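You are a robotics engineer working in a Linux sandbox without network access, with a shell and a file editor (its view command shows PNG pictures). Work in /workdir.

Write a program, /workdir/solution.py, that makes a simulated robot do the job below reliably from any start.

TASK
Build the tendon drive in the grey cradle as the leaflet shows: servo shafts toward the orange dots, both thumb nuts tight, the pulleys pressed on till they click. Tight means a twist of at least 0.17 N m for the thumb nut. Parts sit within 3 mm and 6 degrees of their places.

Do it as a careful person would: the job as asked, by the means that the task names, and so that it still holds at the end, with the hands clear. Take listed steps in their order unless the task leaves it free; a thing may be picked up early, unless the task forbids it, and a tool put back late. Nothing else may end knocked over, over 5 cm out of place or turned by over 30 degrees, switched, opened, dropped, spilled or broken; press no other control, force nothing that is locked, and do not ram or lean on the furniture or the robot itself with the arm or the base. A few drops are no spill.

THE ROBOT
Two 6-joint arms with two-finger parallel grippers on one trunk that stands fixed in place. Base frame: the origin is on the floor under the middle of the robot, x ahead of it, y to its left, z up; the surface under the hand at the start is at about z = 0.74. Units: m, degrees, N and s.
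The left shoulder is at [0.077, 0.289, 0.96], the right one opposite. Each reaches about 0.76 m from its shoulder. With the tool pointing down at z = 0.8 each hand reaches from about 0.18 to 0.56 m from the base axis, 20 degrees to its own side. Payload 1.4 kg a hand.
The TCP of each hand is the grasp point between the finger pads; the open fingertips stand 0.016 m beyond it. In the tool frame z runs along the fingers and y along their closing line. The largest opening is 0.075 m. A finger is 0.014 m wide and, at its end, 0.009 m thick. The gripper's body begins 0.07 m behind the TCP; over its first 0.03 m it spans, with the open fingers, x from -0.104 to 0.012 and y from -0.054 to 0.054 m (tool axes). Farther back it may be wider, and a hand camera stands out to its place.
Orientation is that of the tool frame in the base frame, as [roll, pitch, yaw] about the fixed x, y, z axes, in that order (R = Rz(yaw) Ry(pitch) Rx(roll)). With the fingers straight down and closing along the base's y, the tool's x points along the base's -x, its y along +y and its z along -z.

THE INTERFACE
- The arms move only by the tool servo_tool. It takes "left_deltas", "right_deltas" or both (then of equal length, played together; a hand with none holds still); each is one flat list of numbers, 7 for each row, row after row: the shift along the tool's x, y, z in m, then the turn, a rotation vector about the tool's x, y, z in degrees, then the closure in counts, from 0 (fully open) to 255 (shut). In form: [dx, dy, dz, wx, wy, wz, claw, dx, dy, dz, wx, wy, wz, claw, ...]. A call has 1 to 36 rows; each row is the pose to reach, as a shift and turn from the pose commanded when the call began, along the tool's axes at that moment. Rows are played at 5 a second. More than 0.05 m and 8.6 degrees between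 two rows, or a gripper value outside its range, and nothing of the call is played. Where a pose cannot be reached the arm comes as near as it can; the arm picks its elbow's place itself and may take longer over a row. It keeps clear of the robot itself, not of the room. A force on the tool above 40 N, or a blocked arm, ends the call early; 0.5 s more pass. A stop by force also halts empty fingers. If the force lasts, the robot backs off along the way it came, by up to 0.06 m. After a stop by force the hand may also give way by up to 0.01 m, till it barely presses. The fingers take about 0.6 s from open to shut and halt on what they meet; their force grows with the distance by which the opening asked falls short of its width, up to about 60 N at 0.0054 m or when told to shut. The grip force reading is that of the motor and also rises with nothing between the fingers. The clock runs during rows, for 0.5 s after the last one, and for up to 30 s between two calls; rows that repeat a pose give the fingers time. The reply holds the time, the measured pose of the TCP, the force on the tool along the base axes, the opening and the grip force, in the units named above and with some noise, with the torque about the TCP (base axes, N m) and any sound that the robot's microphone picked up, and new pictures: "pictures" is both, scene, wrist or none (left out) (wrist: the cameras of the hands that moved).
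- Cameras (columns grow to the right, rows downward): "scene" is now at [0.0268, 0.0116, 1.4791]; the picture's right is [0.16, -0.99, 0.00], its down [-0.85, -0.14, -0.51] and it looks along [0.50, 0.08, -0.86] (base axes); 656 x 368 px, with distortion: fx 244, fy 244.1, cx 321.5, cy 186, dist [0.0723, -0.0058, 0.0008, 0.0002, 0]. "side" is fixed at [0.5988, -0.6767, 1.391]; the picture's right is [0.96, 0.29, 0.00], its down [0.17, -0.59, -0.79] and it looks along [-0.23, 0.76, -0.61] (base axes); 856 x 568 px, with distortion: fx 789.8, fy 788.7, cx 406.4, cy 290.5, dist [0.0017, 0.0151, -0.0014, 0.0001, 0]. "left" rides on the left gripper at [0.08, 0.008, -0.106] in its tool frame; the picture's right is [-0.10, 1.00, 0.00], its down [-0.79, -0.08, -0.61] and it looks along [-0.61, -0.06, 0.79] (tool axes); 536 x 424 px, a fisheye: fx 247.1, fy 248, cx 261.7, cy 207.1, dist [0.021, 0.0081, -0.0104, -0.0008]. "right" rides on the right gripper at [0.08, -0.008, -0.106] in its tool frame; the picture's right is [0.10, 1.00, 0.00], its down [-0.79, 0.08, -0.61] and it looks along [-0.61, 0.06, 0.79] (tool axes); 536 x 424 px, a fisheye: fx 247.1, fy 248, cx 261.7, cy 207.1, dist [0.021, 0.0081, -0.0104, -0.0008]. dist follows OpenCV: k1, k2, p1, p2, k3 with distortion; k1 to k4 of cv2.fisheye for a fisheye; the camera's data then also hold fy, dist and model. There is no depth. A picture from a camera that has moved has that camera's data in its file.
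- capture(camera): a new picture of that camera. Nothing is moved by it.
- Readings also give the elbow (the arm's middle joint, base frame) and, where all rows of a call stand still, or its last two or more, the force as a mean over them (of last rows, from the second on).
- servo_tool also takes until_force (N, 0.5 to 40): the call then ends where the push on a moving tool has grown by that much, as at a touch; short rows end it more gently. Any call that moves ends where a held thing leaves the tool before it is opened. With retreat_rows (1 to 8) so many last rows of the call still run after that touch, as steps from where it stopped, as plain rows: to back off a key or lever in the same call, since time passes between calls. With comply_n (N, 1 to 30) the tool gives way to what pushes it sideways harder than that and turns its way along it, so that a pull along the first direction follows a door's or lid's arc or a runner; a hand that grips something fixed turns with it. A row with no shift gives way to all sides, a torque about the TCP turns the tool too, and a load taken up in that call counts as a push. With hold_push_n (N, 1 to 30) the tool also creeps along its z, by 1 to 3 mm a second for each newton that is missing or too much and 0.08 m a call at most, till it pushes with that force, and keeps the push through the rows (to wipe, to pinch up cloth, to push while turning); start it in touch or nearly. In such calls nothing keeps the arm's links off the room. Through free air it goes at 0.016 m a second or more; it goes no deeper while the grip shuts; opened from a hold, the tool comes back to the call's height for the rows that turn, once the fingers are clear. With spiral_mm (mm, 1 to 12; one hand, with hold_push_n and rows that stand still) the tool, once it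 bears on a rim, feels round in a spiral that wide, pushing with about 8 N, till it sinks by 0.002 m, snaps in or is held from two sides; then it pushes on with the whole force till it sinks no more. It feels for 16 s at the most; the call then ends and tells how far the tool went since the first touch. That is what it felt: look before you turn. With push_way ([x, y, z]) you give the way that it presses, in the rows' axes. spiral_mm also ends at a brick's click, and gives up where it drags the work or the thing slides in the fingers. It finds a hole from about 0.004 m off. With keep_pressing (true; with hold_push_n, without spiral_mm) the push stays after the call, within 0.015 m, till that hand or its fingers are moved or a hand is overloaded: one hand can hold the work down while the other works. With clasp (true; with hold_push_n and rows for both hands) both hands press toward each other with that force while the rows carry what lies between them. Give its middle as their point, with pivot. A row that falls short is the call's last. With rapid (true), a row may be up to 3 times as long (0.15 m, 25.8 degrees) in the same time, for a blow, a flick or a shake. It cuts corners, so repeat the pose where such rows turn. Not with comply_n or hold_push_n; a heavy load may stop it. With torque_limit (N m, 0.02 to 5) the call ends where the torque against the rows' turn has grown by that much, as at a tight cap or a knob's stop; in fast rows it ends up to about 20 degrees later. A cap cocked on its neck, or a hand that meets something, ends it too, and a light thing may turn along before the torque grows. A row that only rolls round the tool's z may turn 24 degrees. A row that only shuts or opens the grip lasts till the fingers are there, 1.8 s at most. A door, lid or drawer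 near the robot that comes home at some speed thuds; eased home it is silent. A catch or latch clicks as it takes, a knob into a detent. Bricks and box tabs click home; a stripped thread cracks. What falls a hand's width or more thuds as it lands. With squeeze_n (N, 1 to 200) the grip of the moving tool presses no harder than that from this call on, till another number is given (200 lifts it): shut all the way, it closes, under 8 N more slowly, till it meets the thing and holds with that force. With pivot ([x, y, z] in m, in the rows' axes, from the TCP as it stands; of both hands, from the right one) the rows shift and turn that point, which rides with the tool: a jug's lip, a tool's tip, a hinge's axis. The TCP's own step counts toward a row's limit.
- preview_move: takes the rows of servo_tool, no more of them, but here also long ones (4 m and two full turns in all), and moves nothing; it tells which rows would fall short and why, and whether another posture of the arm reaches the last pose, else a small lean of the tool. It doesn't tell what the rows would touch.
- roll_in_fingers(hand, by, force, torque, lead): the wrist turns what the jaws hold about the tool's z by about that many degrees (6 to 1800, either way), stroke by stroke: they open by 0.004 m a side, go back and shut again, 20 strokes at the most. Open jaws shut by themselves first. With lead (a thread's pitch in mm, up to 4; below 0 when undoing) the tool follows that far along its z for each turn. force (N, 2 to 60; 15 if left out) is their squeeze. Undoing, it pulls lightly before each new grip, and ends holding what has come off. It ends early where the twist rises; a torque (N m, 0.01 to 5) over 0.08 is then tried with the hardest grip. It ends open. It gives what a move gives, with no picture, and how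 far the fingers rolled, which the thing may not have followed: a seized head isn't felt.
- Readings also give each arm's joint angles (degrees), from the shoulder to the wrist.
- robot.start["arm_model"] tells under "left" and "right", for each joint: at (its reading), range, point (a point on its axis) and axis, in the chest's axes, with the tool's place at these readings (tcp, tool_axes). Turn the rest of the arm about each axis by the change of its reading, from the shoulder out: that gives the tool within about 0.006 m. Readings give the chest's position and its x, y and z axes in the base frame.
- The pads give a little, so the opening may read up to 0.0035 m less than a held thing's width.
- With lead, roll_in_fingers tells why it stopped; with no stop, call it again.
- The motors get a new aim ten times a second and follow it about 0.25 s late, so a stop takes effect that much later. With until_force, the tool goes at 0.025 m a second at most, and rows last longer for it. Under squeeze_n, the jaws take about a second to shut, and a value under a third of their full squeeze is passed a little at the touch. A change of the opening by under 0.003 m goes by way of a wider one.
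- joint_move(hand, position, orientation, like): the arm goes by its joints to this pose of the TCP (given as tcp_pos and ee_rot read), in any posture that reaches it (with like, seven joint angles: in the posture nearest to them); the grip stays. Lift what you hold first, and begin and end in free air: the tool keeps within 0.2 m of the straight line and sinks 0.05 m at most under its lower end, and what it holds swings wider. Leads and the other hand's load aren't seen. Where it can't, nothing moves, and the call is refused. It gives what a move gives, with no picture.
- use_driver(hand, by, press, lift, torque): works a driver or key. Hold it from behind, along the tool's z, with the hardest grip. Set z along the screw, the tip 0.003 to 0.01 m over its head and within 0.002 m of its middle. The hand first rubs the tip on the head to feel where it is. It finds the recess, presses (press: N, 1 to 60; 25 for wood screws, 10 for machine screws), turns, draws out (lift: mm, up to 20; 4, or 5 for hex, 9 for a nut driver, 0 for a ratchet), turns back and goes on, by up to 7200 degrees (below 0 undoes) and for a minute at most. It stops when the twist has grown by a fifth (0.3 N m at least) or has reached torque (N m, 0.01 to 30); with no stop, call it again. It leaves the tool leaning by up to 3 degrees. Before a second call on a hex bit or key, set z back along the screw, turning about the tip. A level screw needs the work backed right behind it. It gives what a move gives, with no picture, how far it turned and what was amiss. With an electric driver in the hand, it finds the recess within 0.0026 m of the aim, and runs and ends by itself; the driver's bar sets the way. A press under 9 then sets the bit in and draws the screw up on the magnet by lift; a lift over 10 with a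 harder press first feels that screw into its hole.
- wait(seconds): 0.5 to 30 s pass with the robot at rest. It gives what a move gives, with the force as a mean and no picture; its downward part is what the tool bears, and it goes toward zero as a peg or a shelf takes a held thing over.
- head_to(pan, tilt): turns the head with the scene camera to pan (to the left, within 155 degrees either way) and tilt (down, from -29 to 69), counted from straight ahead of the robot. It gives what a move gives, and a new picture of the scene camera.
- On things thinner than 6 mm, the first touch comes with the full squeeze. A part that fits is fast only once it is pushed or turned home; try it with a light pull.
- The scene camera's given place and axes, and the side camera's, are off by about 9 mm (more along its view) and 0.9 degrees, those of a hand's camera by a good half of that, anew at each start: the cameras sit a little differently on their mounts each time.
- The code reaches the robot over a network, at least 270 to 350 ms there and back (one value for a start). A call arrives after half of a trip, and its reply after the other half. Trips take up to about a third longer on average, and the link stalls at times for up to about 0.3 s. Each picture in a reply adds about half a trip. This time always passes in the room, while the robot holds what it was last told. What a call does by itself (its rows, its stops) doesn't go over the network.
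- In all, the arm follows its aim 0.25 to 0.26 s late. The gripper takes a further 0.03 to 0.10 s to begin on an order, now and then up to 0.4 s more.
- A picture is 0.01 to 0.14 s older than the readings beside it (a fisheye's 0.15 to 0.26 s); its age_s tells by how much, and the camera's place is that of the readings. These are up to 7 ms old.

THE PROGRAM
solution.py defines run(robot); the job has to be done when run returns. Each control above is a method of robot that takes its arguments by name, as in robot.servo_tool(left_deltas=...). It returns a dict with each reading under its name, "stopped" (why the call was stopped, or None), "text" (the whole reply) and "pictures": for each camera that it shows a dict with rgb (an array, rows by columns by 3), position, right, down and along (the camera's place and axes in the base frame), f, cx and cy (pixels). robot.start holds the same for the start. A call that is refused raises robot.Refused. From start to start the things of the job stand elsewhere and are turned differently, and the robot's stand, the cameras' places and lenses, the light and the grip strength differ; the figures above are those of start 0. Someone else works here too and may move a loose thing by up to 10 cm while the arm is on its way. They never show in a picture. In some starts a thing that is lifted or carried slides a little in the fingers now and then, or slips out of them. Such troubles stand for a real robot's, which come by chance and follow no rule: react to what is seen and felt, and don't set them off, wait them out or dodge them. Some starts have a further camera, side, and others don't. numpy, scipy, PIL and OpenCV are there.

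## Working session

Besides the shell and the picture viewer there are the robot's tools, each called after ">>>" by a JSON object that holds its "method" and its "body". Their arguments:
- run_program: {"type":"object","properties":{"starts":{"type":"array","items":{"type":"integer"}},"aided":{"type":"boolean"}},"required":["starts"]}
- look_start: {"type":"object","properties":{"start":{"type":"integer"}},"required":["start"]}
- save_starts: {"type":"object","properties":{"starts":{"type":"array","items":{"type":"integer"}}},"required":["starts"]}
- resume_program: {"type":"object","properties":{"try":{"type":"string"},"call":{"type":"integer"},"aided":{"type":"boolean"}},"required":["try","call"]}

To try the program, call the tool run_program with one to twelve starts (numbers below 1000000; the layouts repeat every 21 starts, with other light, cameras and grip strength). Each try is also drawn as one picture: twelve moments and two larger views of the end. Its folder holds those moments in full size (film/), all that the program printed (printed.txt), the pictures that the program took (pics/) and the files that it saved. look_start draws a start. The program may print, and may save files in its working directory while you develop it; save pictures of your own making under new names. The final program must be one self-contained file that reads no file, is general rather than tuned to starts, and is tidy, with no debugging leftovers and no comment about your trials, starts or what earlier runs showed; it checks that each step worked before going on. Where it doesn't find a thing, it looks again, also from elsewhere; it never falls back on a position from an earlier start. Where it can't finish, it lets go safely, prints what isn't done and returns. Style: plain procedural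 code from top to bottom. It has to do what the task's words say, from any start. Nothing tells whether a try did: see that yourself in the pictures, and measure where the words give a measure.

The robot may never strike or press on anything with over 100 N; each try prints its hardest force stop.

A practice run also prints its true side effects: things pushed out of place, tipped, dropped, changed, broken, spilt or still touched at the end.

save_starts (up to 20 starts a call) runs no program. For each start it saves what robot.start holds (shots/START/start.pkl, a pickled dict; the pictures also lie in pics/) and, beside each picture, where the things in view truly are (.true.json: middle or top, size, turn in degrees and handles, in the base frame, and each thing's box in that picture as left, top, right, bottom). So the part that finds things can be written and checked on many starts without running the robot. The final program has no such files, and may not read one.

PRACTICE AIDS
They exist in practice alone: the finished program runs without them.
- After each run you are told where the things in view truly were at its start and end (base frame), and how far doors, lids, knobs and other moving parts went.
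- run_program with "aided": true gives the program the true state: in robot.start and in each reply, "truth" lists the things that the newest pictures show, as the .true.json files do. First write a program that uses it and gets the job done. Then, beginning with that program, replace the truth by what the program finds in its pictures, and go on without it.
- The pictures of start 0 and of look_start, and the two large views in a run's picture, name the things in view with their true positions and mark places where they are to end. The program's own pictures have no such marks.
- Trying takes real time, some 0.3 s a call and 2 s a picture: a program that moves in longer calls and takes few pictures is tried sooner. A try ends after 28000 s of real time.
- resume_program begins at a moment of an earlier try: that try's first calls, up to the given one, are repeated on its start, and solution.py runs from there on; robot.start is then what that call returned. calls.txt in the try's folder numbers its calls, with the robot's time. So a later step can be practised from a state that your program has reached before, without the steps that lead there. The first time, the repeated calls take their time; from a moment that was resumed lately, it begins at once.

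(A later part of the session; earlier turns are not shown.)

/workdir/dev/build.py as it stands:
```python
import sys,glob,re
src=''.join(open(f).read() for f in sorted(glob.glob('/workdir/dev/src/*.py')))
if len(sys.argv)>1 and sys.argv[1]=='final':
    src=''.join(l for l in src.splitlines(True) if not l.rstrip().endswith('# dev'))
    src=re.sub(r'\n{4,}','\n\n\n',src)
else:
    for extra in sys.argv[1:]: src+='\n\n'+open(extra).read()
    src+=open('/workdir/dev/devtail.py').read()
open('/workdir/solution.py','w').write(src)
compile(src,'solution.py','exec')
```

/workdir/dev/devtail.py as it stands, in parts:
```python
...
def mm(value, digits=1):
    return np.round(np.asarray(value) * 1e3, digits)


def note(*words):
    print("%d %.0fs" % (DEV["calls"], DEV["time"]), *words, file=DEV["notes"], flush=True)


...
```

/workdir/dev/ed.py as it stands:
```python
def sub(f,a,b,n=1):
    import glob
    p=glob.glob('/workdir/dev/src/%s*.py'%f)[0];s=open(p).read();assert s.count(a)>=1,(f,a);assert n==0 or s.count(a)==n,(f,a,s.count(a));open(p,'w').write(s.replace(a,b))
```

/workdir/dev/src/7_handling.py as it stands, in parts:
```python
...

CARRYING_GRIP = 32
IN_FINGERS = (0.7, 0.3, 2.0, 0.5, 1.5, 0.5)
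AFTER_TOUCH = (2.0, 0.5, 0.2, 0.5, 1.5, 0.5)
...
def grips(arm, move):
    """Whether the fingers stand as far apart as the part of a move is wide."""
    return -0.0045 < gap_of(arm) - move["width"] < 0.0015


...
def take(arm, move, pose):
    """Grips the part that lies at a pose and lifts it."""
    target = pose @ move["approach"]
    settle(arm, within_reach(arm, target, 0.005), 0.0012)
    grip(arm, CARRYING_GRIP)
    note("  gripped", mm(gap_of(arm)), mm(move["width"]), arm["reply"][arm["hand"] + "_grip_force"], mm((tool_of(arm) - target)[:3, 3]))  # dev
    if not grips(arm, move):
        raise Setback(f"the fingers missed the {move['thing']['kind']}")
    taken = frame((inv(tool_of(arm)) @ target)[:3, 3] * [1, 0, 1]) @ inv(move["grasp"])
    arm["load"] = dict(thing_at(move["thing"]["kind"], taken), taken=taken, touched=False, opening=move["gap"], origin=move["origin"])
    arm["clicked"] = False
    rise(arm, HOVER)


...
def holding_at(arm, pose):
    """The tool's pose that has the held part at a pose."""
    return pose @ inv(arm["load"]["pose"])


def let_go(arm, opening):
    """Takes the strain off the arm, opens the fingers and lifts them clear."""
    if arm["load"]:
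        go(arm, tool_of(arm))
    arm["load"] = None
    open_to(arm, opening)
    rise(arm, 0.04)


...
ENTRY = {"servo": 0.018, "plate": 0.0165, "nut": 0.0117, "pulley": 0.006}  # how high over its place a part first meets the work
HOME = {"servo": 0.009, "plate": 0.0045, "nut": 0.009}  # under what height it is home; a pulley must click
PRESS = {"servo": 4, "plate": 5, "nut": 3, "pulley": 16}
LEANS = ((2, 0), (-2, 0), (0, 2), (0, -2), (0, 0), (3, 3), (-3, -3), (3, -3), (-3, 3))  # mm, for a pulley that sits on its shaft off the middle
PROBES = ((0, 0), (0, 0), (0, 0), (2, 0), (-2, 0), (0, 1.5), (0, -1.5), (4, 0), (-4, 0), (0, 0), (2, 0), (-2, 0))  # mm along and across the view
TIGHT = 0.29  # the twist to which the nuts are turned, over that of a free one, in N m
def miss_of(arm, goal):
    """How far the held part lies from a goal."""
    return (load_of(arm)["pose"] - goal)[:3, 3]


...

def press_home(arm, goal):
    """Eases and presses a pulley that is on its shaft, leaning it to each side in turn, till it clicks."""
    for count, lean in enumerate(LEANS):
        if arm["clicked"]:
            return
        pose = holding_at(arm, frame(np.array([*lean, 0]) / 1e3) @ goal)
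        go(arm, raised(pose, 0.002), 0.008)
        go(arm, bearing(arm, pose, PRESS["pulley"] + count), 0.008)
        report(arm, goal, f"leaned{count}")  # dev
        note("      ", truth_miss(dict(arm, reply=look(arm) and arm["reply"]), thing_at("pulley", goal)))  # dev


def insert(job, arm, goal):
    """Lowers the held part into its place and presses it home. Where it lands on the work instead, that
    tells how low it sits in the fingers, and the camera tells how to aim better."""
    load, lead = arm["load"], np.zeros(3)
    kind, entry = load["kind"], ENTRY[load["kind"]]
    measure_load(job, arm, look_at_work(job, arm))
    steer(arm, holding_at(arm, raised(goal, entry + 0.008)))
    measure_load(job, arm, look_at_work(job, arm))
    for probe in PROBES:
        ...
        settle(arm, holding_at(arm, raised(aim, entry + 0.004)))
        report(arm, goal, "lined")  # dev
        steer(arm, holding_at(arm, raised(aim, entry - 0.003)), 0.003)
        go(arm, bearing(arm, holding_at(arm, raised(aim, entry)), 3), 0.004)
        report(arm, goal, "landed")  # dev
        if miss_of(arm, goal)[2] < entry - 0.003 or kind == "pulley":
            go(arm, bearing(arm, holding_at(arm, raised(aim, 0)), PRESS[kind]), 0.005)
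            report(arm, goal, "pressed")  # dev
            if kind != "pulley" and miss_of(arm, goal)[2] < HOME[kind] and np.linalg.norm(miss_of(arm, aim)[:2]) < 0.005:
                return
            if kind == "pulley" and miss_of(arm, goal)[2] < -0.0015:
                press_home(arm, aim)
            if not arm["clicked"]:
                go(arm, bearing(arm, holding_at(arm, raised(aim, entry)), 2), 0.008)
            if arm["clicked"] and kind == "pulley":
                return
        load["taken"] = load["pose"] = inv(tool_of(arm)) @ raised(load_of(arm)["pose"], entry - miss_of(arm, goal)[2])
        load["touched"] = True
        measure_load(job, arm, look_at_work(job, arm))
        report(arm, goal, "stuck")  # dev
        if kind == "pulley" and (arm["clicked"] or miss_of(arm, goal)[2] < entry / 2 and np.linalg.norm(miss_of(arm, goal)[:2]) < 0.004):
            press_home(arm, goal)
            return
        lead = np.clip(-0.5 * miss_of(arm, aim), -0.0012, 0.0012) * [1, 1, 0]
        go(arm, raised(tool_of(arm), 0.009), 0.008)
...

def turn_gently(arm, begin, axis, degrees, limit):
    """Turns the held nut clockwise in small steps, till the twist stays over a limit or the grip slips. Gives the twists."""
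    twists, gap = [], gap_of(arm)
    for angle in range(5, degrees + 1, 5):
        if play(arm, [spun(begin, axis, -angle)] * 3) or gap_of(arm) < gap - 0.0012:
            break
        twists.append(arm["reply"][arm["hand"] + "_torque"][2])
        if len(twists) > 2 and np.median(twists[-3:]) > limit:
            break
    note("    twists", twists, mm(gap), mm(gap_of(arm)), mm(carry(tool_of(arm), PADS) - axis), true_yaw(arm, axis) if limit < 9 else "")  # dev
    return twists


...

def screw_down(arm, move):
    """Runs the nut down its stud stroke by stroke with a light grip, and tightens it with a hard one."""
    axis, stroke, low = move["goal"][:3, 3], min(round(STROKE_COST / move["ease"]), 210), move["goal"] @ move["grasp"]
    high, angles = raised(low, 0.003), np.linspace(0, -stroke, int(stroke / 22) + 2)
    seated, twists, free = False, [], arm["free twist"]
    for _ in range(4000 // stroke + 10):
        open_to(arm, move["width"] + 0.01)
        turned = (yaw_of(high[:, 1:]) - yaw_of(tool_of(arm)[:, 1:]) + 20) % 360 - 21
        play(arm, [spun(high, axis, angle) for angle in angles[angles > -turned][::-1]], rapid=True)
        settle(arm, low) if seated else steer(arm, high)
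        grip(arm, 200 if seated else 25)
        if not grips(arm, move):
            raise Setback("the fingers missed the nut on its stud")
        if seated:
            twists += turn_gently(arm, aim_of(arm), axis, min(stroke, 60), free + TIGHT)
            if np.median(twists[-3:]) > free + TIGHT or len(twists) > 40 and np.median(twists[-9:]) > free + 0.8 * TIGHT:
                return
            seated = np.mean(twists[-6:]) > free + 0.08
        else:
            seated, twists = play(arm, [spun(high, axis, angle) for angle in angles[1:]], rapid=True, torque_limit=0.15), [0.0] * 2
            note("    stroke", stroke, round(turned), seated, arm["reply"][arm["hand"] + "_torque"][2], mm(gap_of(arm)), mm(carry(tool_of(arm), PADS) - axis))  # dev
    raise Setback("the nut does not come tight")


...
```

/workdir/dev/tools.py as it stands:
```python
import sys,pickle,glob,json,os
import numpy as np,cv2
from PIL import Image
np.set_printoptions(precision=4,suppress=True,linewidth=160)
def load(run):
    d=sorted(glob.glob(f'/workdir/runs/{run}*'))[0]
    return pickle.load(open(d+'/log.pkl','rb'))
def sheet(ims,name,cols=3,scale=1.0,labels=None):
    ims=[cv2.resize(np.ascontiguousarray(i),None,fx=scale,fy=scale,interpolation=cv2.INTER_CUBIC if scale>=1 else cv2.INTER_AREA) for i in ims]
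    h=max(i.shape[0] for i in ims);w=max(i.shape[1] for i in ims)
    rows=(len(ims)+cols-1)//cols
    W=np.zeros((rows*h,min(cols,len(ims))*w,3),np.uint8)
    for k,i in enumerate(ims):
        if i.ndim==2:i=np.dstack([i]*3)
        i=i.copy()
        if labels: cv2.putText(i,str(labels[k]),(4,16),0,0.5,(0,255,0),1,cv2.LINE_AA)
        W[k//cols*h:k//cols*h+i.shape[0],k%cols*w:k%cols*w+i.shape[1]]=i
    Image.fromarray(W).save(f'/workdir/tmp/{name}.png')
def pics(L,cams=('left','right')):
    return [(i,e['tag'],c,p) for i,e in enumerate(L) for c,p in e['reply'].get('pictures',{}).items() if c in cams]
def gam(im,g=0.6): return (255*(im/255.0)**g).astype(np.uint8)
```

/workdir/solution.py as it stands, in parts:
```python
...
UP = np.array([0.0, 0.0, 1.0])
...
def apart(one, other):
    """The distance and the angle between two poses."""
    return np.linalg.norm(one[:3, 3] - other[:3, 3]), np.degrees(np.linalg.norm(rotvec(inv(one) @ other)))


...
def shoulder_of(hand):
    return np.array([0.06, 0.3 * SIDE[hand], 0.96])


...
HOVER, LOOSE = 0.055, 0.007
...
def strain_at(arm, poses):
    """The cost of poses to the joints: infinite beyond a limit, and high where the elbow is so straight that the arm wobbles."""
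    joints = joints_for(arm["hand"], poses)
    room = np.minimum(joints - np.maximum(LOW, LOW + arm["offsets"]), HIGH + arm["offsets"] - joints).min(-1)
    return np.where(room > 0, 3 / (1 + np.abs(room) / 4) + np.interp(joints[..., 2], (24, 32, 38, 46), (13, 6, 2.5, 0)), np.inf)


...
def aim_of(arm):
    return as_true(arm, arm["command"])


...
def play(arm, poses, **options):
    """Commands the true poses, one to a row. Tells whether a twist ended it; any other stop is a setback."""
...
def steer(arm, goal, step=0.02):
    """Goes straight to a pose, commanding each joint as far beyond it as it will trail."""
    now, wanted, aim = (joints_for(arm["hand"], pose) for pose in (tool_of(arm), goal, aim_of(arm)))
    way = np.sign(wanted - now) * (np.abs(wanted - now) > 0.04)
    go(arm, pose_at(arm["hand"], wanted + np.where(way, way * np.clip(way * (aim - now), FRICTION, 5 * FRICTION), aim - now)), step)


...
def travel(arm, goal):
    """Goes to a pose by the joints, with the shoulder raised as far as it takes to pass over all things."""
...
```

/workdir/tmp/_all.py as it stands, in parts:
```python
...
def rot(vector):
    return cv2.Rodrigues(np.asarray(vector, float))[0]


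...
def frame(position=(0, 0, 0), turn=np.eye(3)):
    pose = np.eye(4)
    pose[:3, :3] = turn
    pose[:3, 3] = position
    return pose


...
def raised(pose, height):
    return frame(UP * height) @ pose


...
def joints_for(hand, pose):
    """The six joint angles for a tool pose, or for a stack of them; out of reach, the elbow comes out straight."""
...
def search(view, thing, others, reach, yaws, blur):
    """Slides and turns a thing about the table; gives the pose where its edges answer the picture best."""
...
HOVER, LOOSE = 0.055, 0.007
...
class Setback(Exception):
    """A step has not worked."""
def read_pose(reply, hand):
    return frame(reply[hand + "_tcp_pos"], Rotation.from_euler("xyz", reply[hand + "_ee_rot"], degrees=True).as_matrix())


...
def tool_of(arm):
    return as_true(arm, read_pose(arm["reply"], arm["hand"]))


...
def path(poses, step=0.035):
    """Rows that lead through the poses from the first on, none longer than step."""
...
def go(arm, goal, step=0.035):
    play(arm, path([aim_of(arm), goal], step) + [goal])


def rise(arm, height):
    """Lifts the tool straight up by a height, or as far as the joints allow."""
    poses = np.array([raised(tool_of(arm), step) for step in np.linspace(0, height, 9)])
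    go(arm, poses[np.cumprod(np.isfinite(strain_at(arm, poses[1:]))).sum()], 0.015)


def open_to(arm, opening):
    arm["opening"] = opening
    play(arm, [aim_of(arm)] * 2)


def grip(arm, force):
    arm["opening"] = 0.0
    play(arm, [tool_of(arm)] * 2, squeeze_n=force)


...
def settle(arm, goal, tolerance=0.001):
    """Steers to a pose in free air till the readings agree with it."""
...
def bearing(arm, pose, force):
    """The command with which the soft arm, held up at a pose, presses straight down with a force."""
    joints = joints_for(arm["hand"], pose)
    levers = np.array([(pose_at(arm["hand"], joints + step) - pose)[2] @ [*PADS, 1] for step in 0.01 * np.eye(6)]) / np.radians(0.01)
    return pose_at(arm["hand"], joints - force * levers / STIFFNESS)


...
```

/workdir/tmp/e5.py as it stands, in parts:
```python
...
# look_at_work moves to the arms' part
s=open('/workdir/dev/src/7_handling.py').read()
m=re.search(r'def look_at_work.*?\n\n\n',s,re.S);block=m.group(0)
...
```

```bash
cd /workdir; cp -r dev/src dev/src_v035; cat > tmp/e70.py <<'EOF'
import sys;sys.path.insert(0,'/workdir/dev')
from ed import sub
s=open('/workdir/dev/src/7_handling.py').read()
a=s.index('def press_home(');b=s.index('def insert(')
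sub('7',s[a:b],'')
sub('7','''LEANS = ((2, 0), (-2, 0), (0, 2), (0, -2), (0, 0), (3, 3), (-3, -3), (3, -3), (-3, 3))  # mm, for a pulley that sits on its shaft off the middle
''','')
sub('7','''            if kind != "pulley" and miss_of(arm, goal)[2] < HOME[kind] and np.linalg.norm(miss_of(arm, aim)[:2]) < 0.005:
                return
            if kind == "pulley" and miss_of(arm, goal)[2] < -0.0015:
                press_home(arm, aim)
            if not arm["clicked"]:
                go(arm, bearing(arm, holding_at(arm, raised(aim, entry)), 2), 0.008)
            if arm["clicked"] and kind == "pulley":
                return
''','''            if miss_of(arm, goal)[2] < HOME[kind] and np.linalg.norm(miss_of(arm, aim)[:2]) < 0.005 or kind == "pulley" and arm["clicked"]:
                return
            go(arm, bearing(arm, holding_at(arm, raised(aim, entry)), 2), 0.008)
''')
sub('7','''            press_home(arm, goal)
            return
''','''            return
''')
sub('7','''HOME = {"servo": 0.009, "plate": 0.0045, "nut": 0.009}  # under what height it is home; a pulley must click''',
 '''HOME = {"servo": 0.009, "plate": 0.0045, "nut": 0.009, "pulley": -0.0015}  # under what height it reads when it is pressed in''')
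sub('7','''def turn_gently(''','''def press_home(arm, move):
    """Till the pulley on its shaft clicks, grips it anew, so that it stands straight in the fingers, and presses harder."""
    pose = move["goal"] @ move["grasp"]
    for extra in (0, 3, 6):
        if arm["clicked"]:
            return
        release(arm, move["width"] + LOOSE)
        settle(arm, raised(pose, 0.001))
        grip(arm, HARDEST_GRIP)
        if not grips(arm, move):
            raise Setback("the fingers missed the pulley on its shaft")
        go(arm, bearing(arm, pose, PRESS["pulley"] + extra), 0.005)
        note("    regripped", mm((tool_of(arm) - pose)[:3, 3]), arm["reply"][arm["hand"] + "_wrist_force"], arm["clicked"])  # dev
        go(arm, bearing(arm, pose, 1), 0.008)


def turn_gently(''')
sub('7','''def let_go(arm, opening):
    """Takes the strain off the arm, opens the fingers and lifts them clear."""
    if arm["load"]:
        go(arm, tool_of(arm))
    arm["load"] = None
    open_to(arm, opening)
    rise(arm, 0.04)
''','''def release(arm, opening):
    """Takes the strain off the arm and opens the fingers."""
    if arm["load"]:
        go(arm, tool_of(arm))
    arm["load"] = None
    open_to(arm, opening)


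def let_go(arm, opening):
    release(arm, opening)
    rise(arm, 0.04)
''')
sub('7','CARRYING_GRIP = 32\n','LIGHT_GRIP, CARRYING_GRIP, HARDEST_GRIP = 25, 32, 200\n')
sub('7','grip(arm, 200 if seated else 25)','grip(arm, HARDEST_GRIP if seated else LIGHT_GRIP)')
sub('7','    grip(arm, CARRYING_GRIP)\n','    grip(arm, HARDEST_GRIP if move["thing"]["kind"] == "pulley" and move["place"] is not None else CARRYING_GRIP)\n')
sub('7','''        screw_down(arm, move)
    let_go(''','''        screw_down(arm, move)
    if kind == "pulley":
        press_home(arm, move)
    let_go(''')
EOF
python3 tmp/e70.py; grep -n "gripped" runs/03[01]*/notes.txt | grep " 28.1 " | awk '{print $4}' | sort | uniq -c; grep -h "twists" runs/035_start147/notes.txt | cut -c1-200; grep -c "200" /dev/null; python3 - <<'EOF'
import pickle,glob
# has the hardest grip been used on a pulley before?
for f in sorted(glob.glob('/workdir/runs/03[34]_start87/log.pkl')):
    L=pickle.load(open(f,'rb'))
    for e in L:
        if e.get('words',{}).get('squeeze_n')==200: 
            h=[k for k in e['words'] if 'deltas' in k][0].split('_')[0]
            print(f[14:26],e['call'],e['reply'][h+'_finger_gap'],e['reply'][h+'_grip_force'])
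EOF
```

```text
      1 18.8
      1 24.0
      3 26.5
      5 26.6
     18 26.7
     17 26.8
     14 26.9
      9 27.0
      3 27.1
      3 27.2
      1 27.3
      1 45.2
235 576s     twists [0.08, 0.04, 0.01, -0.01, 0.04, 0.05, 0.04] 24.0 24.0 [-1.2  0.8 18.8] 
323 728s     twists [0.24, 0.33, 0.41] 23.1 23.1 [ 0.7 -1.4 11.2] -32
385 845s     twists [-0.01, 0.07, 0.04, 0.07, 0.08, 0.07, 0.05] 24.3 24.3 [-0.7  1.  20.2] 
492 1034s     twists [0.04, 0.26, 0.2, 0.24, 0.14, 0.18, 0.24, 0.29, 0.28, 0.3, 0.31, 0.33] 23.4 22.8 [ 1.2  2.3 13.4] 40
504 1051s     twists [0.29, 0.25, 0.31, 0.31, 0.36, 0.44, 0.62] 23.2 23.4 [ 0.7  1.7 13.2] 13
0
033_start87/ 355 0.0236 50.7
033_start87/ 519 0.0232 50.9
033_start87/ 537 0.0234 50.8
```

```bash
cd /workdir; grep -h settled runs/03[015]*/notes.txt | python3 -c "
import sys,re,numpy as np
d=[];
for l in sys.stdin:
    m=re.search(r'settled (\d) \[([^\]]*)\] (\S+)',l)
    d.append((int(m[1]),np.linalg.norm([float(x) for x in m[2].split()]),float(m[3])))
d=np.array(d);print(len(d),np.bincount(d[:,0].astype(int)));x=d[d[:,0]==4,1];print(np.round(np.sort(x)[::-1][:40],1))
"; grep -n -A22 "CHECKPOINT plate" runs/035_start147/notes.txt | cut -c1-190 | head -50
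```

```text
1354 [  0 424 280 181 469]
[10.5  8.4  8.2  8.   7.3  7.1  6.7  6.6  6.   5.8  5.7  5.5  5.3  5.2
  5.1  5.1  4.8  4.8  4.8  4.7  4.7  4.6  4.6  4.4  4.4  4.4  4.3  4.3
  4.3  4.3  4.3  4.2  4.2  4.2  4.2  4.1  4.1  4.1  4.1  4.1]
79:115 258s CHECKPOINT plate
80-118 267s survey [('pl', 615.0, 54.0, 0.93), ('re', 615.0, 54.0, 0), ('pu', 490.0, -119.0, 0.79), ('pu', 599.0, -110.0, 0.76), ('pu', 673.0, -86.0, 0.7), ('nu', 419.0, -232.0, 0.97), ('nu'
81-118 267s MOVE plate [615.  54.] -5 left tilt 49/0/r12/s0 width 46.8 -> None [448. 264.] 120 cost 20.4
82-120 294s     lies [0.84] False
83-120 294s   inspect 0.84 [-0.6 -2.  -0. ] 0 (0, 0, 0)
84-120 294s MOVE plate [615.  52.] -6 left tilt 49/0/r12/s0 width 46.8 -> None [448. 232.] 120 cost 20.7
85-122 319s   sight 0.94 [-0.5 -0.1 -0. ] ERR [ 0.3 -1.5  1. ] true [174.   54.   13.5] tilt 0
86-126 325s     settled 4 [ 0.5  0.7 -3.2] 0.28
87-128 330s     table -0.9 [-5.0, 0.6, 3.5]
88-130 332s   sight 0.86 0.73 [0.1 0.4 1.1] [0.1 0.6 0.5] ERR [ 0.2 -2.2  1.5] true [174.   54.   13.5] tilt 0
89-134 338s     settled 4 [ 4.3 -0.1  7. ] 0.9
90-135 339s   gripped 35.1 46.8 0.0 [ 4.8 -2.1  8.8]
91-135 339s SETBACK the fingers missed the plate
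92:141 352s CHECKPOINT plate
93-142 353s survey [('re', 615.0, 52.0, 0), ('pl', 643.0, 51.0, 0.93), ('pu', 490.0, -119.0, 0.79), ('pu', 599.0, -110.0, 0.76), ('pu', 673.0, -86.0, 0.7), ('nu', 419.0, -232.0, 0.97), ('nu'
94-142 353s MOVE plate [643.  51.] -3 right tilt 49/-84/r-12/s0 width 46.8 -> None [ 544. -248.] -60 cost 27.8
95-145 383s     lies [0.96] False
96-145 383s   inspect 0.96 [-0.5  2.7 -0. ] 0 (0, 0, 0)
97-145 383s MOVE plate [642.  53.] -3 right tilt 49/-84/r-12/s0 width 46.8 -> None [ 544. -248.] -60 cost 30.3
98-147 405s   sight 0.93 [ 0.6 -4.3 -0. ] ERR [ 2.2 -1.   1. ] true [201.   51.   13.5] tilt 0
99-151 411s     settled 4 [-0.4  0.7 -0.9] 0.2
100-153 416s     table -0.7 [4.4, 0.7, 4.0]
101-155 419s   sight 0.42 0.85 [0.1 3.8 0.2] [ 0.   0.3 -0.1] ERR [2.2 0.6 0.9] true [201.   51.   13.5] tilt 0
102-157 422s     settled 2 [ 0.2 -0.7  0.8] 0.17
103-158 423s   gripped 44.7 46.8 29.4 [-0.5 -0.6  1.4]
104-159 425s CHECKPOINT held
105-162 432s     load [0.33, 0.63, 0.43, 0.11] [-0.   0.   2.1] [-0.   0.7  0. ] gap 44.7 ERR [-0.1 -4.1 -2.1] true [ 102.  -241.    54.5] tilt 1
106-165 439s   set down [-2.9 -0.2 10. ]
107:169 444s CHECKPOINT plate
108-173 453s survey [('re', 615.0, 52.0, 0), ('pl', 544.0, -248.0, 0), ('pu', 490.0, -119.0, 0.79), ('pu', 599.0, -110.0, 0.76), ('pu', 672.0, -86.0, 0.7), ('nu', 420.0, -232.0, 0.97), ('nu'
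109-173 453s MOVE plate [ 544. -248.] -60 right tilt 10/-20/r0/s0 width 46.8 -> 0 [440.  -0.] 0 cost 6.4
110-175 462s     lies [0.97] False
111-175 462s   inspect 0.97 [-3.8  0.8  0. ] 3 (0, 0, 0)
112-175 462s MOVE plate [ 540. -247.] -57 right tilt 10/-20/r0/s0 width 46.8 -> 0 [440.  -0.] 0 cost 6.3
113-177 467s   sight 0.85 [-0.3 -2.1 -0. ] ERR [-3.  -3.6 -0.5] true [ 104.  -245.     0.5] tilt 0
114-178 469s     settled 1 [-0.6 -0.2 -1.6] 0.14
115-180 473s     table 0.0 [2.2, 0.2, 5.1]
116-182 475s   sight 0.78 0.38 [ 0.7  2.5 -0.4] [ 0.4  1.7 -0.2] ERR [-2.7 -1.9 -0.7] true [ 104.  -245.     0.5] tilt 0
117-185 480s     settled 3 [ 0.6 -0.4  0.3] 0.26
118-186 481s   gripped 44.9 46.8 29.5 [0.8 0.6 0.5]
119-187 483s CHECKPOINT held
120-189 488s     work 0.93 [ 0.  -0.6 -0.4] [-0.   0.1  0.2]
121-189 488s     load [0.88, 0.87, 0.87, 0.87] [ 0.9  0.1 -1.4] [-0.1  0.7  0.3] gap 44.9 ERR [-0.   0.  -0.2] true [ 1.   0.  80.5] tilt 1
122-191 491s     work 0.93 [-0.7  0.4 -0.2] [-0.   0.1  0.1]
123-191 491s     load [0.89, 0.89, 0.88, 0.89] [ 1.   0.1 -1.3] [-0.1  0.7  0.3] gap 44.9 ERR [ 0.   0.5 -0.4] true [-1.   0.  66.5] tilt 0
124-194 497s     settled 3 [ 0.4  0.  -0.5] 0.37
125-194 497s     lined [ 0.5  0.1 20.1] [ 0.2 -0.2 -0.2] F [2.6, 1.3, -0.5] 
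126-196 500s     landed [-1.4  0.   8.1] [-0.2  0.3 -0. ] F [-1.0, -0.8, -0.3] 
127-197 502s     pressed [-1.6 -0.1 -1.3] [-0.2  0.4 -0. ] F [-7.1, -4.4, 4.5] 
128-201 508s     work 0.59 [ 0.4 -0.3  0.3] [ 0.1 -0.  -0. ]
```

```bash
cd /workdir; cat > tmp/t70.py <<'EOF'
import sys;sys.path.insert(0,'/workdir/dev')
from lib import *
import pickle
L=[e for e in pickle.load(open('/workdir/runs/%s/log.pkl'%sys.argv[1],'rb')) if 'call' in e]
a,b=int(sys.argv[2]),int(sys.argv[3]);h=sys.argv[4]
for e in L:
    if a<=e['call']<=b:
        r=e['reply'];d=np.array(e['words'].get(h+'_deltas',[0]*7)).reshape(-1,7)
        print(e['call'],r['time_s'],len(d),np.round(d[-1,:3]*1e3,1),np.round(d[-1,3:6],1),'pos',np.round(np.array(r[h+'_tcp_pos'])*1e3,1),'J',r[h+'_joint angles'],r[h+'_wrist_force'])
EOF
python3 tmp/t70.py 035_start147 121 136 left
```

```text
121 317.9 10 [-27.4   0.9  60. ] [  7.  -12.1  23.8] pos [613.4  60.1 823.4] J [14.4, 73.8, 0.0, 30.9, 53.9, 41.9, -77.3] [-1.9, -0.2, 0.7]
122 319.1 1 [0. 0. 0.] [ 0.  0. -0.] pos [613.4  60.1 823.4] J [14.4, 73.8, 0.0, 30.9, 53.9, 41.9, -77.3] [0.6, 0.0, 0.9]
123 321.2 4 [ 29.  -10.9  27.1] [ 0.2  0.2 -0.5] pos [610.2  54.5 781.3] J [15.0, 75.6, 0.0, 36.8, 46.2, 42.2, -76.5] [-4.4, 1.0, 0.4]
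124 322.4 2 [-2.3  1.6 -6.6] [-0.2 -0.2  0.1] pos [607.   58.7 777.9] J [14.7, 75.5, 0.0, 37.6, 46.7, 42.2, -76.7] [-1.5, 0.0, -1.4]
125 323.7 2 [-6.6  8.  -4. ] [-1.2 -0.4  0.9] pos [612.3  56.9 786.9] J [14.7, 75.0, 0.0, 36.9, 46.2, 41.9, -76.7] [-5.1, 2.0, -0.7]
126 325.1 2 [11.  -7.6  6.9] [ 0.9  0.6 -1.2] pos [611.3  58.3 779.9] J [14.6, 75.3, 0.0, 37.9, 45.2, 42.2, -76.3] [14.2, -2.6, -2.0]
127 327.2 6 [13.  -5.3 14.6] [ 0.4 -0.3  0.5] pos [609.6  55.6 763.2] J [14.9, 77.1, 0.0, 37.9, 43.7, 42.1, -76.6] [8.8, -0.5, -0.3]
128 329.5 7 [ 17.9 -14.7   4.9] [ 1.8  2.3 -2.9] pos [609.5  57.2 761.7] J [14.7, 77.3, 0.0, 37.9, 43.6, 41.9, -76.3] [-5.0, 0.6, 3.5]
129 330.8 2 [-24.   15.3 -12.1] [-1.8 -2.4  2.4] pos [609.8  56.  767.3] J [14.8, 77.7, 0.0, 35.9, 45.5, 41.6, -76.4] [-10.2, 0.8, 0.8]
130 332.0 1 [0. 0. 0.] [ 0.  0. -0.] pos [610.4  55.5 767.9] J [14.8, 77.7, 0.0, 35.9, 45.5, 41.6, -76.4] [-3.2, 1.4, 0.0]
131 333.9 2 [1.8 3.2 0.2] [-0.9  0.3  1.2] pos [613.2  56.2 764.7] J [14.8, 77.3, 0.0, 37.5, 43.2, 42.2, -76.5] [16.5, -2.0, -2.5]
132 335.2 2 [-2.5  2.2 -1.8] [-0.3 -0.1 -0. ] pos [613.8  56.7 766.3] J [14.7, 77.3, 0.0, 37.1, 43.6, 42.2, -76.5] [-7.4, 2.4, 0.0]
133 336.5 2 [-3.2  0.6  0.5] [ 0.  -0.1  0.3] pos [613.9  55.7 767.1] J [14.8, 77.1, 0.0, 37.4, 43.4, 42.2, -76.5] [-2.2, 0.9, -0.4]
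134 337.8 2 [ 0.1  1.2 -2.1] [-0.2 -0.2 -0. ] pos [615.   56.8 769.8] J [14.6, 77.1, 0.0, 36.9, 43.7, 41.9, -76.5] [1.0, -0.6, -0.9]
135 339.3 2 [ 2.5 -1.   1.9] [ 0.6  0.  -0.4] pos [615.5  54.8 771.6] J [14.8, 77.2, 0.0, 36.3, 44.1, 42.0, -76.7] [14.3, -0.6, 0.7]
136 341.3 2 [0. 0. 0.] [-0.  0. -0.] pos [616.7  55.1 772.4] J [14.7, 77.2, 0.0, 36.3, 43.7, 41.6, -76.9] [0.7, 0.1, -0.4]
```

```bash
cd /workdir; cat > tmp/t71.py <<'EOF'
import sys;sys.path.insert(0,'/workdir/dev')
from lib import *
import pickle
L=[e for e in pickle.load(open('/workdir/runs/%s/log.pkl'%sys.argv[1],'rb')) if 'call' in e]
a,b=int(sys.argv[2]),int(sys.argv[3]);h=sys.argv[4]
cmd=None
for e in L:
    r=e['reply'];w=e['words']
    if e['name']=='joint_move' and w['hand']==h:
        cmd=frame(w['position'],Rotation.from_euler('xyz',w['orientation'],degrees=True).as_matrix())
    elif h+'_deltas' in w and cmd is not None:
        d=np.array(w[h+'_deltas']).reshape(-1,7)[-1]
        cmd=cmd@frame(d[:3],rot(np.radians(d[3:6])))
        if r['stopped'] or 'out of reach' in r['text']: cmd=read_pose(r,h)
    if a<=e['call']<=b and cmd is not None:
        J=np.delete(r[h+'_joint angles'],2)
        print(e['call'],r['time_s'],'cmd',np.round(cmd[:3,3]*1e3,1),np.round(joints_for(h,cmd),1),'read',np.round(np.array(r[h+'_tcp_pos'])*1e3,1),np.round(joints_for(h,read_pose(r,h)),1),'J',J)
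EOF
python3 tmp/t71.py 035_start147 121 136 left
```

```text
121 317.9 cmd [611.4  57.6 818.2] [ 14.6  74.2  31.3  53.5  41.9 -77.1] read [613.4  60.1 823.4] [ 14.3  73.9  30.7  54.1  41.8 -77.4] J [ 14.4  73.8  30.9  53.9  41.9 -77.3]
122 319.1 cmd [611.4  57.6 818.2] [ 14.6  74.2  31.3  53.5  41.9 -77.1] read [613.4  60.1 823.4] [ 14.4  73.7  31.2  53.7  41.9 -77.2] J [ 14.4  73.8  30.9  53.9  41.9 -77.3]
123 321.2 cmd [608.1  55.5 777.2] [ 15.   75.7  37.5  45.9  42.2 -76.4] read [610.2  54.5 781.3] [ 15.   75.6  36.9  46.   42.2 -76.4] J [ 15.   75.6  36.8  46.2  42.2 -76.5]
124 322.4 cmd [608.9  59.  783.5] [ 14.6  74.8  37.9  46.4  41.9 -76.8] read [607.   58.7 777.9] [ 14.7  75.5  37.4  46.8  42.2 -76.7] J [ 14.7  75.5  37.6  46.7  42.2 -76.7]
125 323.7 cmd [615.2  57.3 792.4] [ 14.5  74.5  37.   45.8  41.8 -76.4] read [612.3  56.9 786.9] [ 14.7  75.1  36.9  46.3  41.9 -76.7] J [ 14.7  75.   36.9  46.2  41.9 -76.7]
126 325.1 cmd [610.7  59.3 778.3] [ 14.6  75.6  37.5  45.7  42.2 -76.3] read [611.3  58.3 779.9] [ 14.7  75.3  37.8  45.3  42.2 -76.4] J [ 14.6  75.3  37.9  45.2  42.2 -76.3]
127 327.2 cmd [608.9  56.5 758.3] [ 14.8  77.5  38.3  43.1  41.9 -76.8] read [609.6  55.6 763.2] [ 14.9  77.3  37.6  44.   42.  -76.7] J [ 14.9  77.1  37.9  43.7  42.1 -76.6]
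128 329.5 cmd [598.5  65.2 738.9] [ 14.7  78.7  39.   44.8  43.7 -76.5] read [609.5  57.2 761.7] [ 14.7  77.5  37.5  44.   41.8 -76.4] J [ 14.7  77.3  37.9  43.6  41.9 -76.3]
129 330.8 cmd [609.5  57.2 766.7] [ 14.7  77.   37.4  44.6  41.8 -76.4] read [609.8  56.  767.3] [ 14.8  77.5  36.4  45.2  41.6 -76.3] J [ 14.8  77.7  35.9  45.5  41.6 -76.4]
130 332.0 cmd [609.5  57.2 766.7] [ 14.7  77.   37.4  44.6  41.8 -76.4] read [610.4  55.5 767.9] [ 14.8  77.9  35.4  45.8  41.6 -76.4] J [ 14.8  77.7  35.9  45.5  41.6 -76.4]
131 333.9 cmd [613.   57.8 765.8] [ 14.7  76.2  39.4  42.1  42.3 -76.7] read [613.2  56.2 764.7] [ 14.8  77.4  37.1  43.5  42.1 -76.6] J [ 14.8  77.3  37.5  43.2  42.2 -76.5]
132 335.2 cmd [614.4  57.5 769.3] [ 14.7  75.9  39.4  42.   42.3 -76.3] read [613.8  56.7 766.3] [ 14.7  77.3  37.   43.6  42.1 -76.5] J [ 14.7  77.3  37.1  43.6  42.2 -76.5]
133 336.5 cmd [614.3  55.1 771.6] [ 14.9  75.7  39.4  41.9  42.3 -76.3] read [613.9  55.7 767.1] [ 14.8  77.2  37.1  43.5  42.1 -76.5] J [ 14.8  77.1  37.4  43.4  42.2 -76.5]
134 337.8 cmd [615.3  56.7 773.1] [ 14.6  75.6  39.4  41.9  42.  -76.3] read [615.   56.8 769.8] [ 14.6  77.1  36.8  43.8  41.9 -76.6] J [ 14.6  77.1  36.9  43.7  41.9 -76.5]
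135 339.3 cmd [615.   56.8 769.8] [ 14.6  77.1  36.8  43.8  41.9 -76.6] read [615.5  54.8 771.6] [ 14.8  77.2  36.3  44.   41.9 -76.6] J [ 14.8  77.2  36.3  44.1  42.  -76.7]
136 341.3 cmd [615.   56.8 769.8] [ 14.6  77.1  36.8  43.8  41.9 -76.6] read [616.7  55.1 772.4] [ 14.7  77.2  36.2  43.8  41.6 -76.9] J [ 14.7  77.2  36.3  43.7  41.6 -76.9]
```

```bash
cd /workdir; cat > tmp/t72.py <<'EOF'
import sys,glob,re,pickle,numpy as np
for d in sorted(glob.glob('/workdir/runs/03[015]_*')):
    N=open(d+'/notes.txt').read().split('\n');L=None;mv=''
    for i,l in enumerate(N):
        m=re.search(r'MOVE (\S+) .* (left|right) tilt (\S+)',l)
        if m: mv=m
        m=re.search(r'^(\d+) .*settled (\d) \[([^\]]*)\] (\S+)',l)
        if m and np.linalg.norm([float(x) for x in m[3].split()])>4.2:
            L=L or {e['call']:e for e in pickle.load(open(d+'/log.pkl','rb')) if 'call' in e}
            r=L[int(m[1])]['reply']
            print(d[14:],m[1],mv[1],mv[2],mv[3],'[%s]'%m[3],m[4],'elbow',[L[int(m[1])-k]['reply'][mv[2]+'_joint angles'][3] for k in (3,2,1,0)],'next:',N[i+1].split(None,2)[2][:60])
EOF
python3 tmp/t72.py
```

```text
030_start85 42 servo left 10 [-2.7  1.8 -2.9] 0.94 elbow [54.0, 52.9, 53.2, 53.1] next: lined [-3.3  2.2 19.1] [-0.5 -0.8 -0. ] F [-0.8, 0.4, -0.6] 
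030_start85 81 servo left 25 [ 4.1 -2.5  4.6] 0.82 elbow [55.1, 56.5, 55.8, 54.7] next: gripped 18.8 19.6 32.6 [3.3 0.4 4.6]
030_start85 395 nut left 30 [ 4.2 -3.2  6.5] 1.1 elbow [35.1, 36.4, 35.6, 33.6] next: table 3.6 [3.5, -1.6, 4.6]
030_start87 45 servo left 15 [-1.8  1.5 -3.6] 0.58 elbow [50.0, 50.2, 50.5, 50.8] next: lined [-2.1  1.7 18.4] [-0.4 -0.5  0. ] F [-0.4, -0.3, -1.2]
030_start90 530 pulley left -0 [-4.8  1.3 -1.7] 0.87 elbow [110.0, 109.5, 109.2, 109.7] next: lined [-5.   1.4  8.3] [ 0.8  0.3 -0.1] F [0.4, -0.8, 0.2] 
030_start92 192 plate right -20/-10/r0/s0 [2.1 0.6 5.4] 0.56 elbow [43.1, 43.7, 44.6, 43.4] next: lined [ 2.3  0.6 25.9] [ 0.  -0.5 -0.2] F [-7.7, -2.6, -2.0]
030_start95 95 servo left -0 [-2.7  1.5 -3.4] 0.56 elbow [61.9, 61.9, 61.7, 62.8] next: lined [-3.   1.6 18.6] [0.1 0.4 0.3] F [1.4, -0.6, -0.8] 
030_start96 43 servo right 15 [-0.6 -1.6 -4.5] 0.42 elbow [51.2, 51.2, 50.7, 51.4] next: lined [-0.8 -1.9 17.5] [ 0.3 -0.2 -0.1] F [-2.7, -1.7, -0.4]
031_start104 119 servo left 35 [5.4 0.3 3.9] 0.93 elbow [43.7, 43.5, 43.7, 41.4] next: gripped 19.0 19.6 29.9 [ 4.9 -0.1  3.6]
031_start109 221 plate right 50/-84/r-4/s0 [1.5 0.4 4.9] 0.87 elbow [43.2, 40.7, 41.6, 42.1] next: sight 0.75 0.91 [-0.8 -0.2  0.5] [-0.2 -0.7  0.4] ERR [ 2.2 
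031_start109 291 plate left -0/20/r0/s0 [-2.7 -1.3 -3.1] 0.85 elbow [53.7, 53.8, 53.7, 53.5] next: lined [-3.  -1.2 17.3] [ 0.4  0.7 -0.2] F [-1.0, 1.0, -0.3] 
031_start109 772 pulley right 55 [-0.4  0.  -4.4] 0.23 elbow [40.2, 39.0, 37.4, 37.7] next: table 1.0 [1.7, 0.3, 3.1]
031_start121 149 plate right 40/-20/r-8/s0 [-2.5 -1.8 -6.4] 0.5 elbow [44.2, 43.4, 43.7, 45.4] next: table -3.6 [-0.6, -0.8, 2.8]
031_start87 155 servo right 10 [-1.7 -0.6 -4.3] 0.29 elbow [49.8, 48.8, 47.6, 49.5] next: lined [-1.8 -0.7 17.7] [-0.2  0.1 -0.2] F [3.0, 1.9, 0.0] 
035_start147 134 plate left 49/0/r12/s0 [ 4.3 -0.1  7. ] 0.9 elbow [37.5, 37.1, 37.4, 36.9] next: gripped 35.1 46.8 0.0 [ 4.8 -2.1  8.8]
035_start147 367 nut right 25 [-2.  -3.  -3.8] 1.32 elbow [38.8, 39.2, 39.2, 36.9] next: lined [-2.4 -4.3 11.9] [1.3 0.3 0. ] F [-12.4, -8.8, -1.0] 
035_start148 63 servo right 10 [-2.8 -2.4 -2.3] 0.47 elbow [91.6, 91.4, 90.9, 92.0] next: sight 0.64 0.65 [-0.1  0.9 -0.2] [-0.   0.6 -0.2] ERR [-1.5 
035_start148 201 plate left 10/20/r0/s0 [-1.7  0.7 -3.8] 0.39 elbow [52.9, 54.2, 53.6, 55.0] next: lined [-1.6  0.7 16.6] [0.2 0.2 0.3] F [2.2, -0.3, 0.9] 
035_start148 233 nut right 10 [2.  1.  4.2] 0.39 elbow [43.9, 44.9, 44.8, 43.3] next: lined [ 2.1  1.1 19.9] [-0.3  0.1 -0.1] F [4.7, 3.3, -1.6] 
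035_start148 597 pulley right 35 [ 2.7 -0.3  3.8] 0.57 elbow [45.5, 45.9, 46.7, 45.0] next: table 0.3 [3.1, 0.0, 4.2]
035_start149 157 plate left 40/20/r4/s0 [1.6 0.1 4. ] 0.19 elbow [50.4, 50.5, 50.8, 49.5] next: gripped 45.1 46.8 32.3 [1.1 0.5 4. ]
035_start149 192 nut right 20 [4.9 0.3 3.5] 0.78 elbow [56.5, 56.3, 57.2, 56.0] next: gripped 23.2 24.4 27.5 [6.1 0.5 3.8]
035_start150 287 nut left 5 [-4.   1.  -2.5] 0.85 elbow [68.4, 67.4, 68.0, 68.8] next: lined [-6.3  0.3 13.2] [ 0.8 -0.4 -0.1] F [0.1, 0.1, 0.5] 
035_start150 497 nut left 53 [ 1.5 -2.9  6.5] 0.9 elbow [27.7, 26.5, 21.8, 25.1] next: sight 0.66 0.69 [ 0.2 -0.1  1.2] [-2.6  1.4  1.5] ERR [2.1 0
035_start154 213 nut right 25 [2.6 2.8 4.2] 0.89 elbow [57.5, 58.0, 57.9, 57.5] next: gripped 23.8 24.4 28.4 [1.7 0.7 2.1]
035_start155 74 servo left 25 [-1.5  1.5 -4.6] 0.3 elbow [56.5, 56.5, 55.8, 57.3] next: lined [-1.7  1.7 17.4] [0.1 0.2 0.1] F [0.5, 0.2, 0.5] 
035_start157 129 plate left 10/20/r0/s0 [-6.   3.3 -4.1] 1.31 elbow [40.4, 36.5, 39.3, 41.1] next: sight 0.9 0.5 [ 3.6 -0.6  0.8] [0.3 0.5 0.8] ERR [-3.3 -1.7 
035_start159 188 plate right 10/-20/r0/s0 [-0.9 -0.6 -4.3] 0.58 elbow [42.4, 43.0, 42.2, 42.5] next: lined [-1.1 -0.7 16.2] [-0.2  0.6 -0. ] F [-1.0, -0.5, -0.4]
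035_start161 155 servo right 20 [-4.  -2.6 -2.8] 1.09 elbow [53.3, 53.1, 52.4, 53.3] next: lined [-4.6 -2.9 19.1] [-0.6  0.9  0.1] F [-11.0, -9.0, -1.5
035_start161 286 plate right 10/-20/r0/s0 [2.9 2.9 2. ] 0.79 elbow [50.2, 51.0, 50.8, 49.5] next: lined [ 3.1  3.  22.6] [ 0.3 -0.7  0.1] F [-3.0, -2.0, 0.4] 
035_start161 688 pulley right 25 [ 3.5 -0.5  2.4] 0.81 elbow [88.2, 88.1, 88.3, 87.9] next: gripped 26.8 28.1 22.1 [ 3.1 -0.7  1.4]
035_start164 111 servo left 35 [-4.5  1.8 -9.3] 1.44 elbow [31.9, 33.2, 31.8, 31.8] next: sight 0.53 0.71 [0.7 0.3 1.1] [-2.1 -2.3  1.9] ERR [4.7 2.5 
```

```bash
cd /workdir; cat > tmp/e71.py <<'EOF'
import sys;sys.path.insert(0,'/workdir/dev')
from ed import sub
sub('5','''    """Steers to a pose in free air till the readings agree with it."""
    for _ in range(4):
        steer(arm, goal)
        distance, angle = apart(tool_of(arm), goal)
        if distance < tolerance and angle < 0.6:
            break
    note("    settled", _ + 1,''','''    """Steers to a pose in free air till the readings agree with it. Where they stay far off, it begins afresh."""
    for count, way_there in enumerate([steer] * 4 + [go, steer, steer, go]):
        way_there(arm, goal)
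        distance, angle = apart(tool_of(arm), goal)
        if distance < tolerance and angle < 0.6 or count > 2 and distance < 0.003:
            break
    note("    settled", count + 1,''')
sub('5','''def rise(arm, height):
    """Lifts the tool straight up by a height, or as far as the joints allow."""
    poses = np.array([raised(tool_of(arm), step) for step in np.linspace(0, height, 9)])
    go(arm, poses[np.cumprod(np.isfinite(strain_at(arm, poses[1:]))).sum()], 0.015)
''','''def hover_over(arm, pose):
    """The pose from which the tool comes down to a given one; a little nearer the shoulder, where that eases the elbow."""
    way = (shoulder_of(arm["hand"]) - pose[:3, 3]) * [1, 1, 0]
    poses = np.array([frame(HOVER * UP + share * way) @ pose for share in np.linspace(0, 0.03, 7)])
    return poses[np.argmin(strain_at(arm, poses) + 0.15 * np.arange(7))]


def rise(arm, height, to_hover=False):
    """Lifts the tool straight up by a height, or as far as the joints allow; then, if told, on to hover."""
    poses = np.array([raised(tool_of(arm), step) for step in np.linspace(0, height, 9)])
    ends = [poses[np.cumprod(np.isfinite(strain_at(arm, poses[1:]))).sum()]] + [hover_over(arm, poses[0])] * to_hover
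    play(arm, path([aim_of(arm), *ends], 0.015) + ends[-1:])
''')
sub('7','    rise(arm, HOVER)\n','    rise(arm, 0.028, to_hover=True)\n',2)
sub('7','travel(arm, raised(thing["pose"] @ approach, HOVER))','travel(arm, hover_over(arm, thing["pose"] @ approach))')
sub('7','travel(arm, raised(hook, HOVER))','travel(arm, hover_over(arm, hook))')
sub('7','travel(arm, raised(holding_at(arm, goal), HOVER))','travel(arm, hover_over(arm, holding_at(arm, goal)))')
sub('4','np.interp(joints[..., 2], (24, 32, 38, 46), (13, 6, 2.5, 0))','np.interp(joints[..., 2], (22, 28, 32, 38, 46), (40, 14, 6, 2.5, 0))')
EOF
python3 dev/build.py; export OMP_NUM_THREADS=1 OPENBLAS_NUM_THREADS=1; cat dev/lib.py | head -20; cp solution.py tmp/sol_before.py; (timeout 560 python3 tmp/t21.py 0 1 2 3 4 5 6 7 8 9 10 > tmp/p_a0.txt & timeout 560 python3 tmp/t21.py 11 12 13 14 15 16 17 18 19 20 > tmp/p_a1.txt; wait); cat tmp/p_a0.txt tmp/p_a1.txt
```

```text
from tools import *
import time
def source(upto=9):
    out=''
    for f in sorted(glob.glob('/workdir/dev/src/*.py')):
        if int(os.path.basename(f)[0])<=upto: out+=open(f).read()
    return out.replace('#SHAPES#',open('/workdir/dev/shapes_param.py').read()+'SHAPES={k:make_shapes(k,p) for k,p in PAR.items()}\n')
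open('/workdir/tmp/_all.py','w').write(source())
exec(compile(source(),'/workdir/tmp/_all.py','exec'))
CP={0:(.436,0),1:(.486,.05),2:(.436,0),3:(.486,0),4:(.486,.05),5:(.436,0),6:(.385,.15),7:(.436,0),8:(.536,0),9:(.486,.05),10:(.436,.15),11:(.486,.15),12:(.486,0),13:(.385,.05),14:(.486,0),15:(.436,.05),16:(.486,0),17:(.436,.10),18:(.385,.10),19:(.385,.05),20:(.436,.10)}
NAMES={'servo':'servo','clamp plate':'plate','tendon pulley':'pulley','thumb nut':'nut','plate rest':'rest'}
def truth_things(s):
    seen={}
    for f in glob.glob(f'/workdir/shots/{s%21}/pics/*.true.json'):
        for t in json.load(open(f))['things']: seen[(t['name'],tuple(t['centre']))]=t
    out=[thing_at('cradle',frame([*CP[s%21],0.74]))]
    for k in sorted(seen):
        t=seen[k]
        if t['name'] in NAMES:
            b=thing_at(NAMES[t['name']],frame([*t['centre'][:2],0.754 if t['name']=='clamp plate' else 0.74],yawed(t['yaw']+90)));b['true']=b['pose'].copy();out.append(b)
0 | se L5(1) L-0(6) L25(8) | pl L*-20/10/r-12/s0(20 a35) L10/20/r0/s0(6) | nu R-0(3) R25(8 b39) | pu R-0(3) R25(5) R*45(12) L10(3) 46s
1 | se L10(1) L25(8) R*-0(13) L15(7) | pl L40/20/r8/s0(15) | nu R10(4) L30(9) | pu R20(4) R30(5) R*35(10) L-0(2) 33s
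2 | se R5(1) L-0(6) L*20(13) R-0(6) | pl L40/20/r8/s0(15) | nu R20(6) L*40(12) L-0(3) | pu R-0(2) L-0(2) R15(4) 59s
3 | se L15(2) R10(8) L*-0(13) L10(7) | pl R40/-20/r0/s0(8) | nu R*45(13) L5(3) L*53(19 a32) R5(3) | pu R-0(2) L20(4) R*45(13) L15(4) 70s
4 | se L10(2) L5(9) R*-0(13) L15(7) | pl R*50/-84/r-4/s0(22) L-20/10/r0/s0(7) | nu L-0(3) R*45(13) R10(4) | pu R20(4) R25(5) R*55(12) L-0(2) 65s
5 | se L5(1) L*5(12) R-0(6) L5(13) | pl L40/20/r0/s0(8) | nu R-0(3) L5(5) | pu L-0(2) R-0(2) R20(4) 10s
6 | se L-0(1) L-0(6) L*-0(12) L-0(6) | pl L10/20/r0/s0(5) | nu L-0(3) R30(7) | pu L-0(2) L-0(3) L30(5) 8s
7 | se R5(1) L35(8) L*-0(12) R-0(6) | pl L20/20/r0/s0(6) | nu R25(6) R*50(12) L-0(3) | pu R-0(2) R-0(2) R25(5) 27s
8 | se L30(3) L20(7) L35(8) | pl FAIL | nu L20(7 b39) L*56(19 a39) R15(7 b37) | pu R25(5) R30(7) R30(7) 31s
9 | se L5(2) L15(3) L*45(15) L10(6) | pl L*-10/0/r-12/s0(17) L10/20/r0/s0(6) | nu R10(4) L30(10) | pu L10(3) R25(5) L*55(13) L-0(2) 46s
10 | se L-0(1) L-0(6) L-0(6) | pl L10/20/r0/s0(7) | nu L-0(3) L20(6) | pu L-0(2) L10(4) L25(5) 5s
11 | se L-0(1) L*40(14) L-0(6) L*55(22 a37) L-0(6) | pl L40/20/r8/s0(15) | nu L5(4) L15(6) | pu L-0(2) L-0(2) L20(4) 22s
12 | se R15(2) R10(7) L*45(15) L10(7) | pl L*49/20/r8/s0(20) L10/20/r0/s0(8) | nu R5(4) L20(6) | pu R-0(2) L-0(2) R15(4) 17s
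13 | se L-0(1) L-0(6) L*20e(14) L-0(6) | pl L10/20/r0/s0(5) | nu R-0(3) L-0(4) | pu R-0(2) L10(3) R10(3) 6s
14 | se R15(2) L*-0(13) L10(7) L*5(13) R10(6) | pl L*49/10/r8/s0(20) L10/20/r0/s0(8) | nu L5(4) R25(6) | pu R-0(2) R-0(3) R25(5) 19s
15 | se L-0(1) L-0(6) L5(6) | pl L40/20/r4/s0(14) | nu L-0(3) L15(5) | pu R-0(2) R-0(2) R25(5) 19s
16 | se L15(2) L10(7) L*40e(17) L25(8) | pl R*49/0/r-8/s0(21 a37) R10/-20/r0/s0(8) | nu R5(3) R*56(16) L5(3) | pu R-0(2) L-0(2) R15(4) 40s
17 | se L-0(1) L*-0(12) L-0(6) L*45(14) L-0(6) | pl R40/-20/r-8/s0(17) | nu R5(4) L20(6) | pu L-0(2) R20(4) R30(5) 25s
18 | se L-0(1) L-0(6) L-0(7) | pl L10/20/r0/s0(5) | nu L-0(3) R-0(3) | pu R-0(2) R30(5) FAIL 29s
19 | se L-0(1) L-0(7) L*-0(12) L-0(6) | pl R10/-20/r0/s0(5) | nu L-0(3) L-0(3) | pu L-0(2) R-0(2) L10(3) 8s
20 | se L-0(1) L*-0(12) L-0(6) L*20e(14) L-0(6) | pl L30/20/r0/s0(8) | nu R5(5) R*30(11) L-0(3) | pu L-0(2) L-0(2) L-0(2) 30s
```

```bash
cd /workdir; python3 tmp/e71.py; python3 dev/build.py; export OMP_NUM_THREADS=1 OPENBLAS_NUM_THREADS=1; (timeout 560 python3 tmp/t21.py 0 1 2 3 4 5 6 7 8 9 10 > tmp/p_b0.txt & sleep 3; timeout 560 python3 tmp/t21.py 11 12 13 14 15 16 17 18 19 20 > tmp/p_b1.txt; wait); diff <(cat tmp/p_a?.txt | sed 's/ [0-9]*s$//') <(cat tmp/p_b?.txt| sed 's/ [0-9]*s$//')
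```

```text
4c4
< 3 | se L15(2) R10(8) L*-0(13) L10(7) | pl R40/-20/r0/s0(8) | nu R*45(13) L5(3) L*53(19 a32) R5(3) | pu R-0(2) L20(4) R*45(13) L15(4)
---
> 3 | se L15(2) R10(8) L*-0(13) L10(7) | pl R40/-20/r0/s0(8) | nu R*45(13) L5(3) L*53(20 a32) R5(3) | pu R-0(2) L20(4) R*45(13) L15(4)
```

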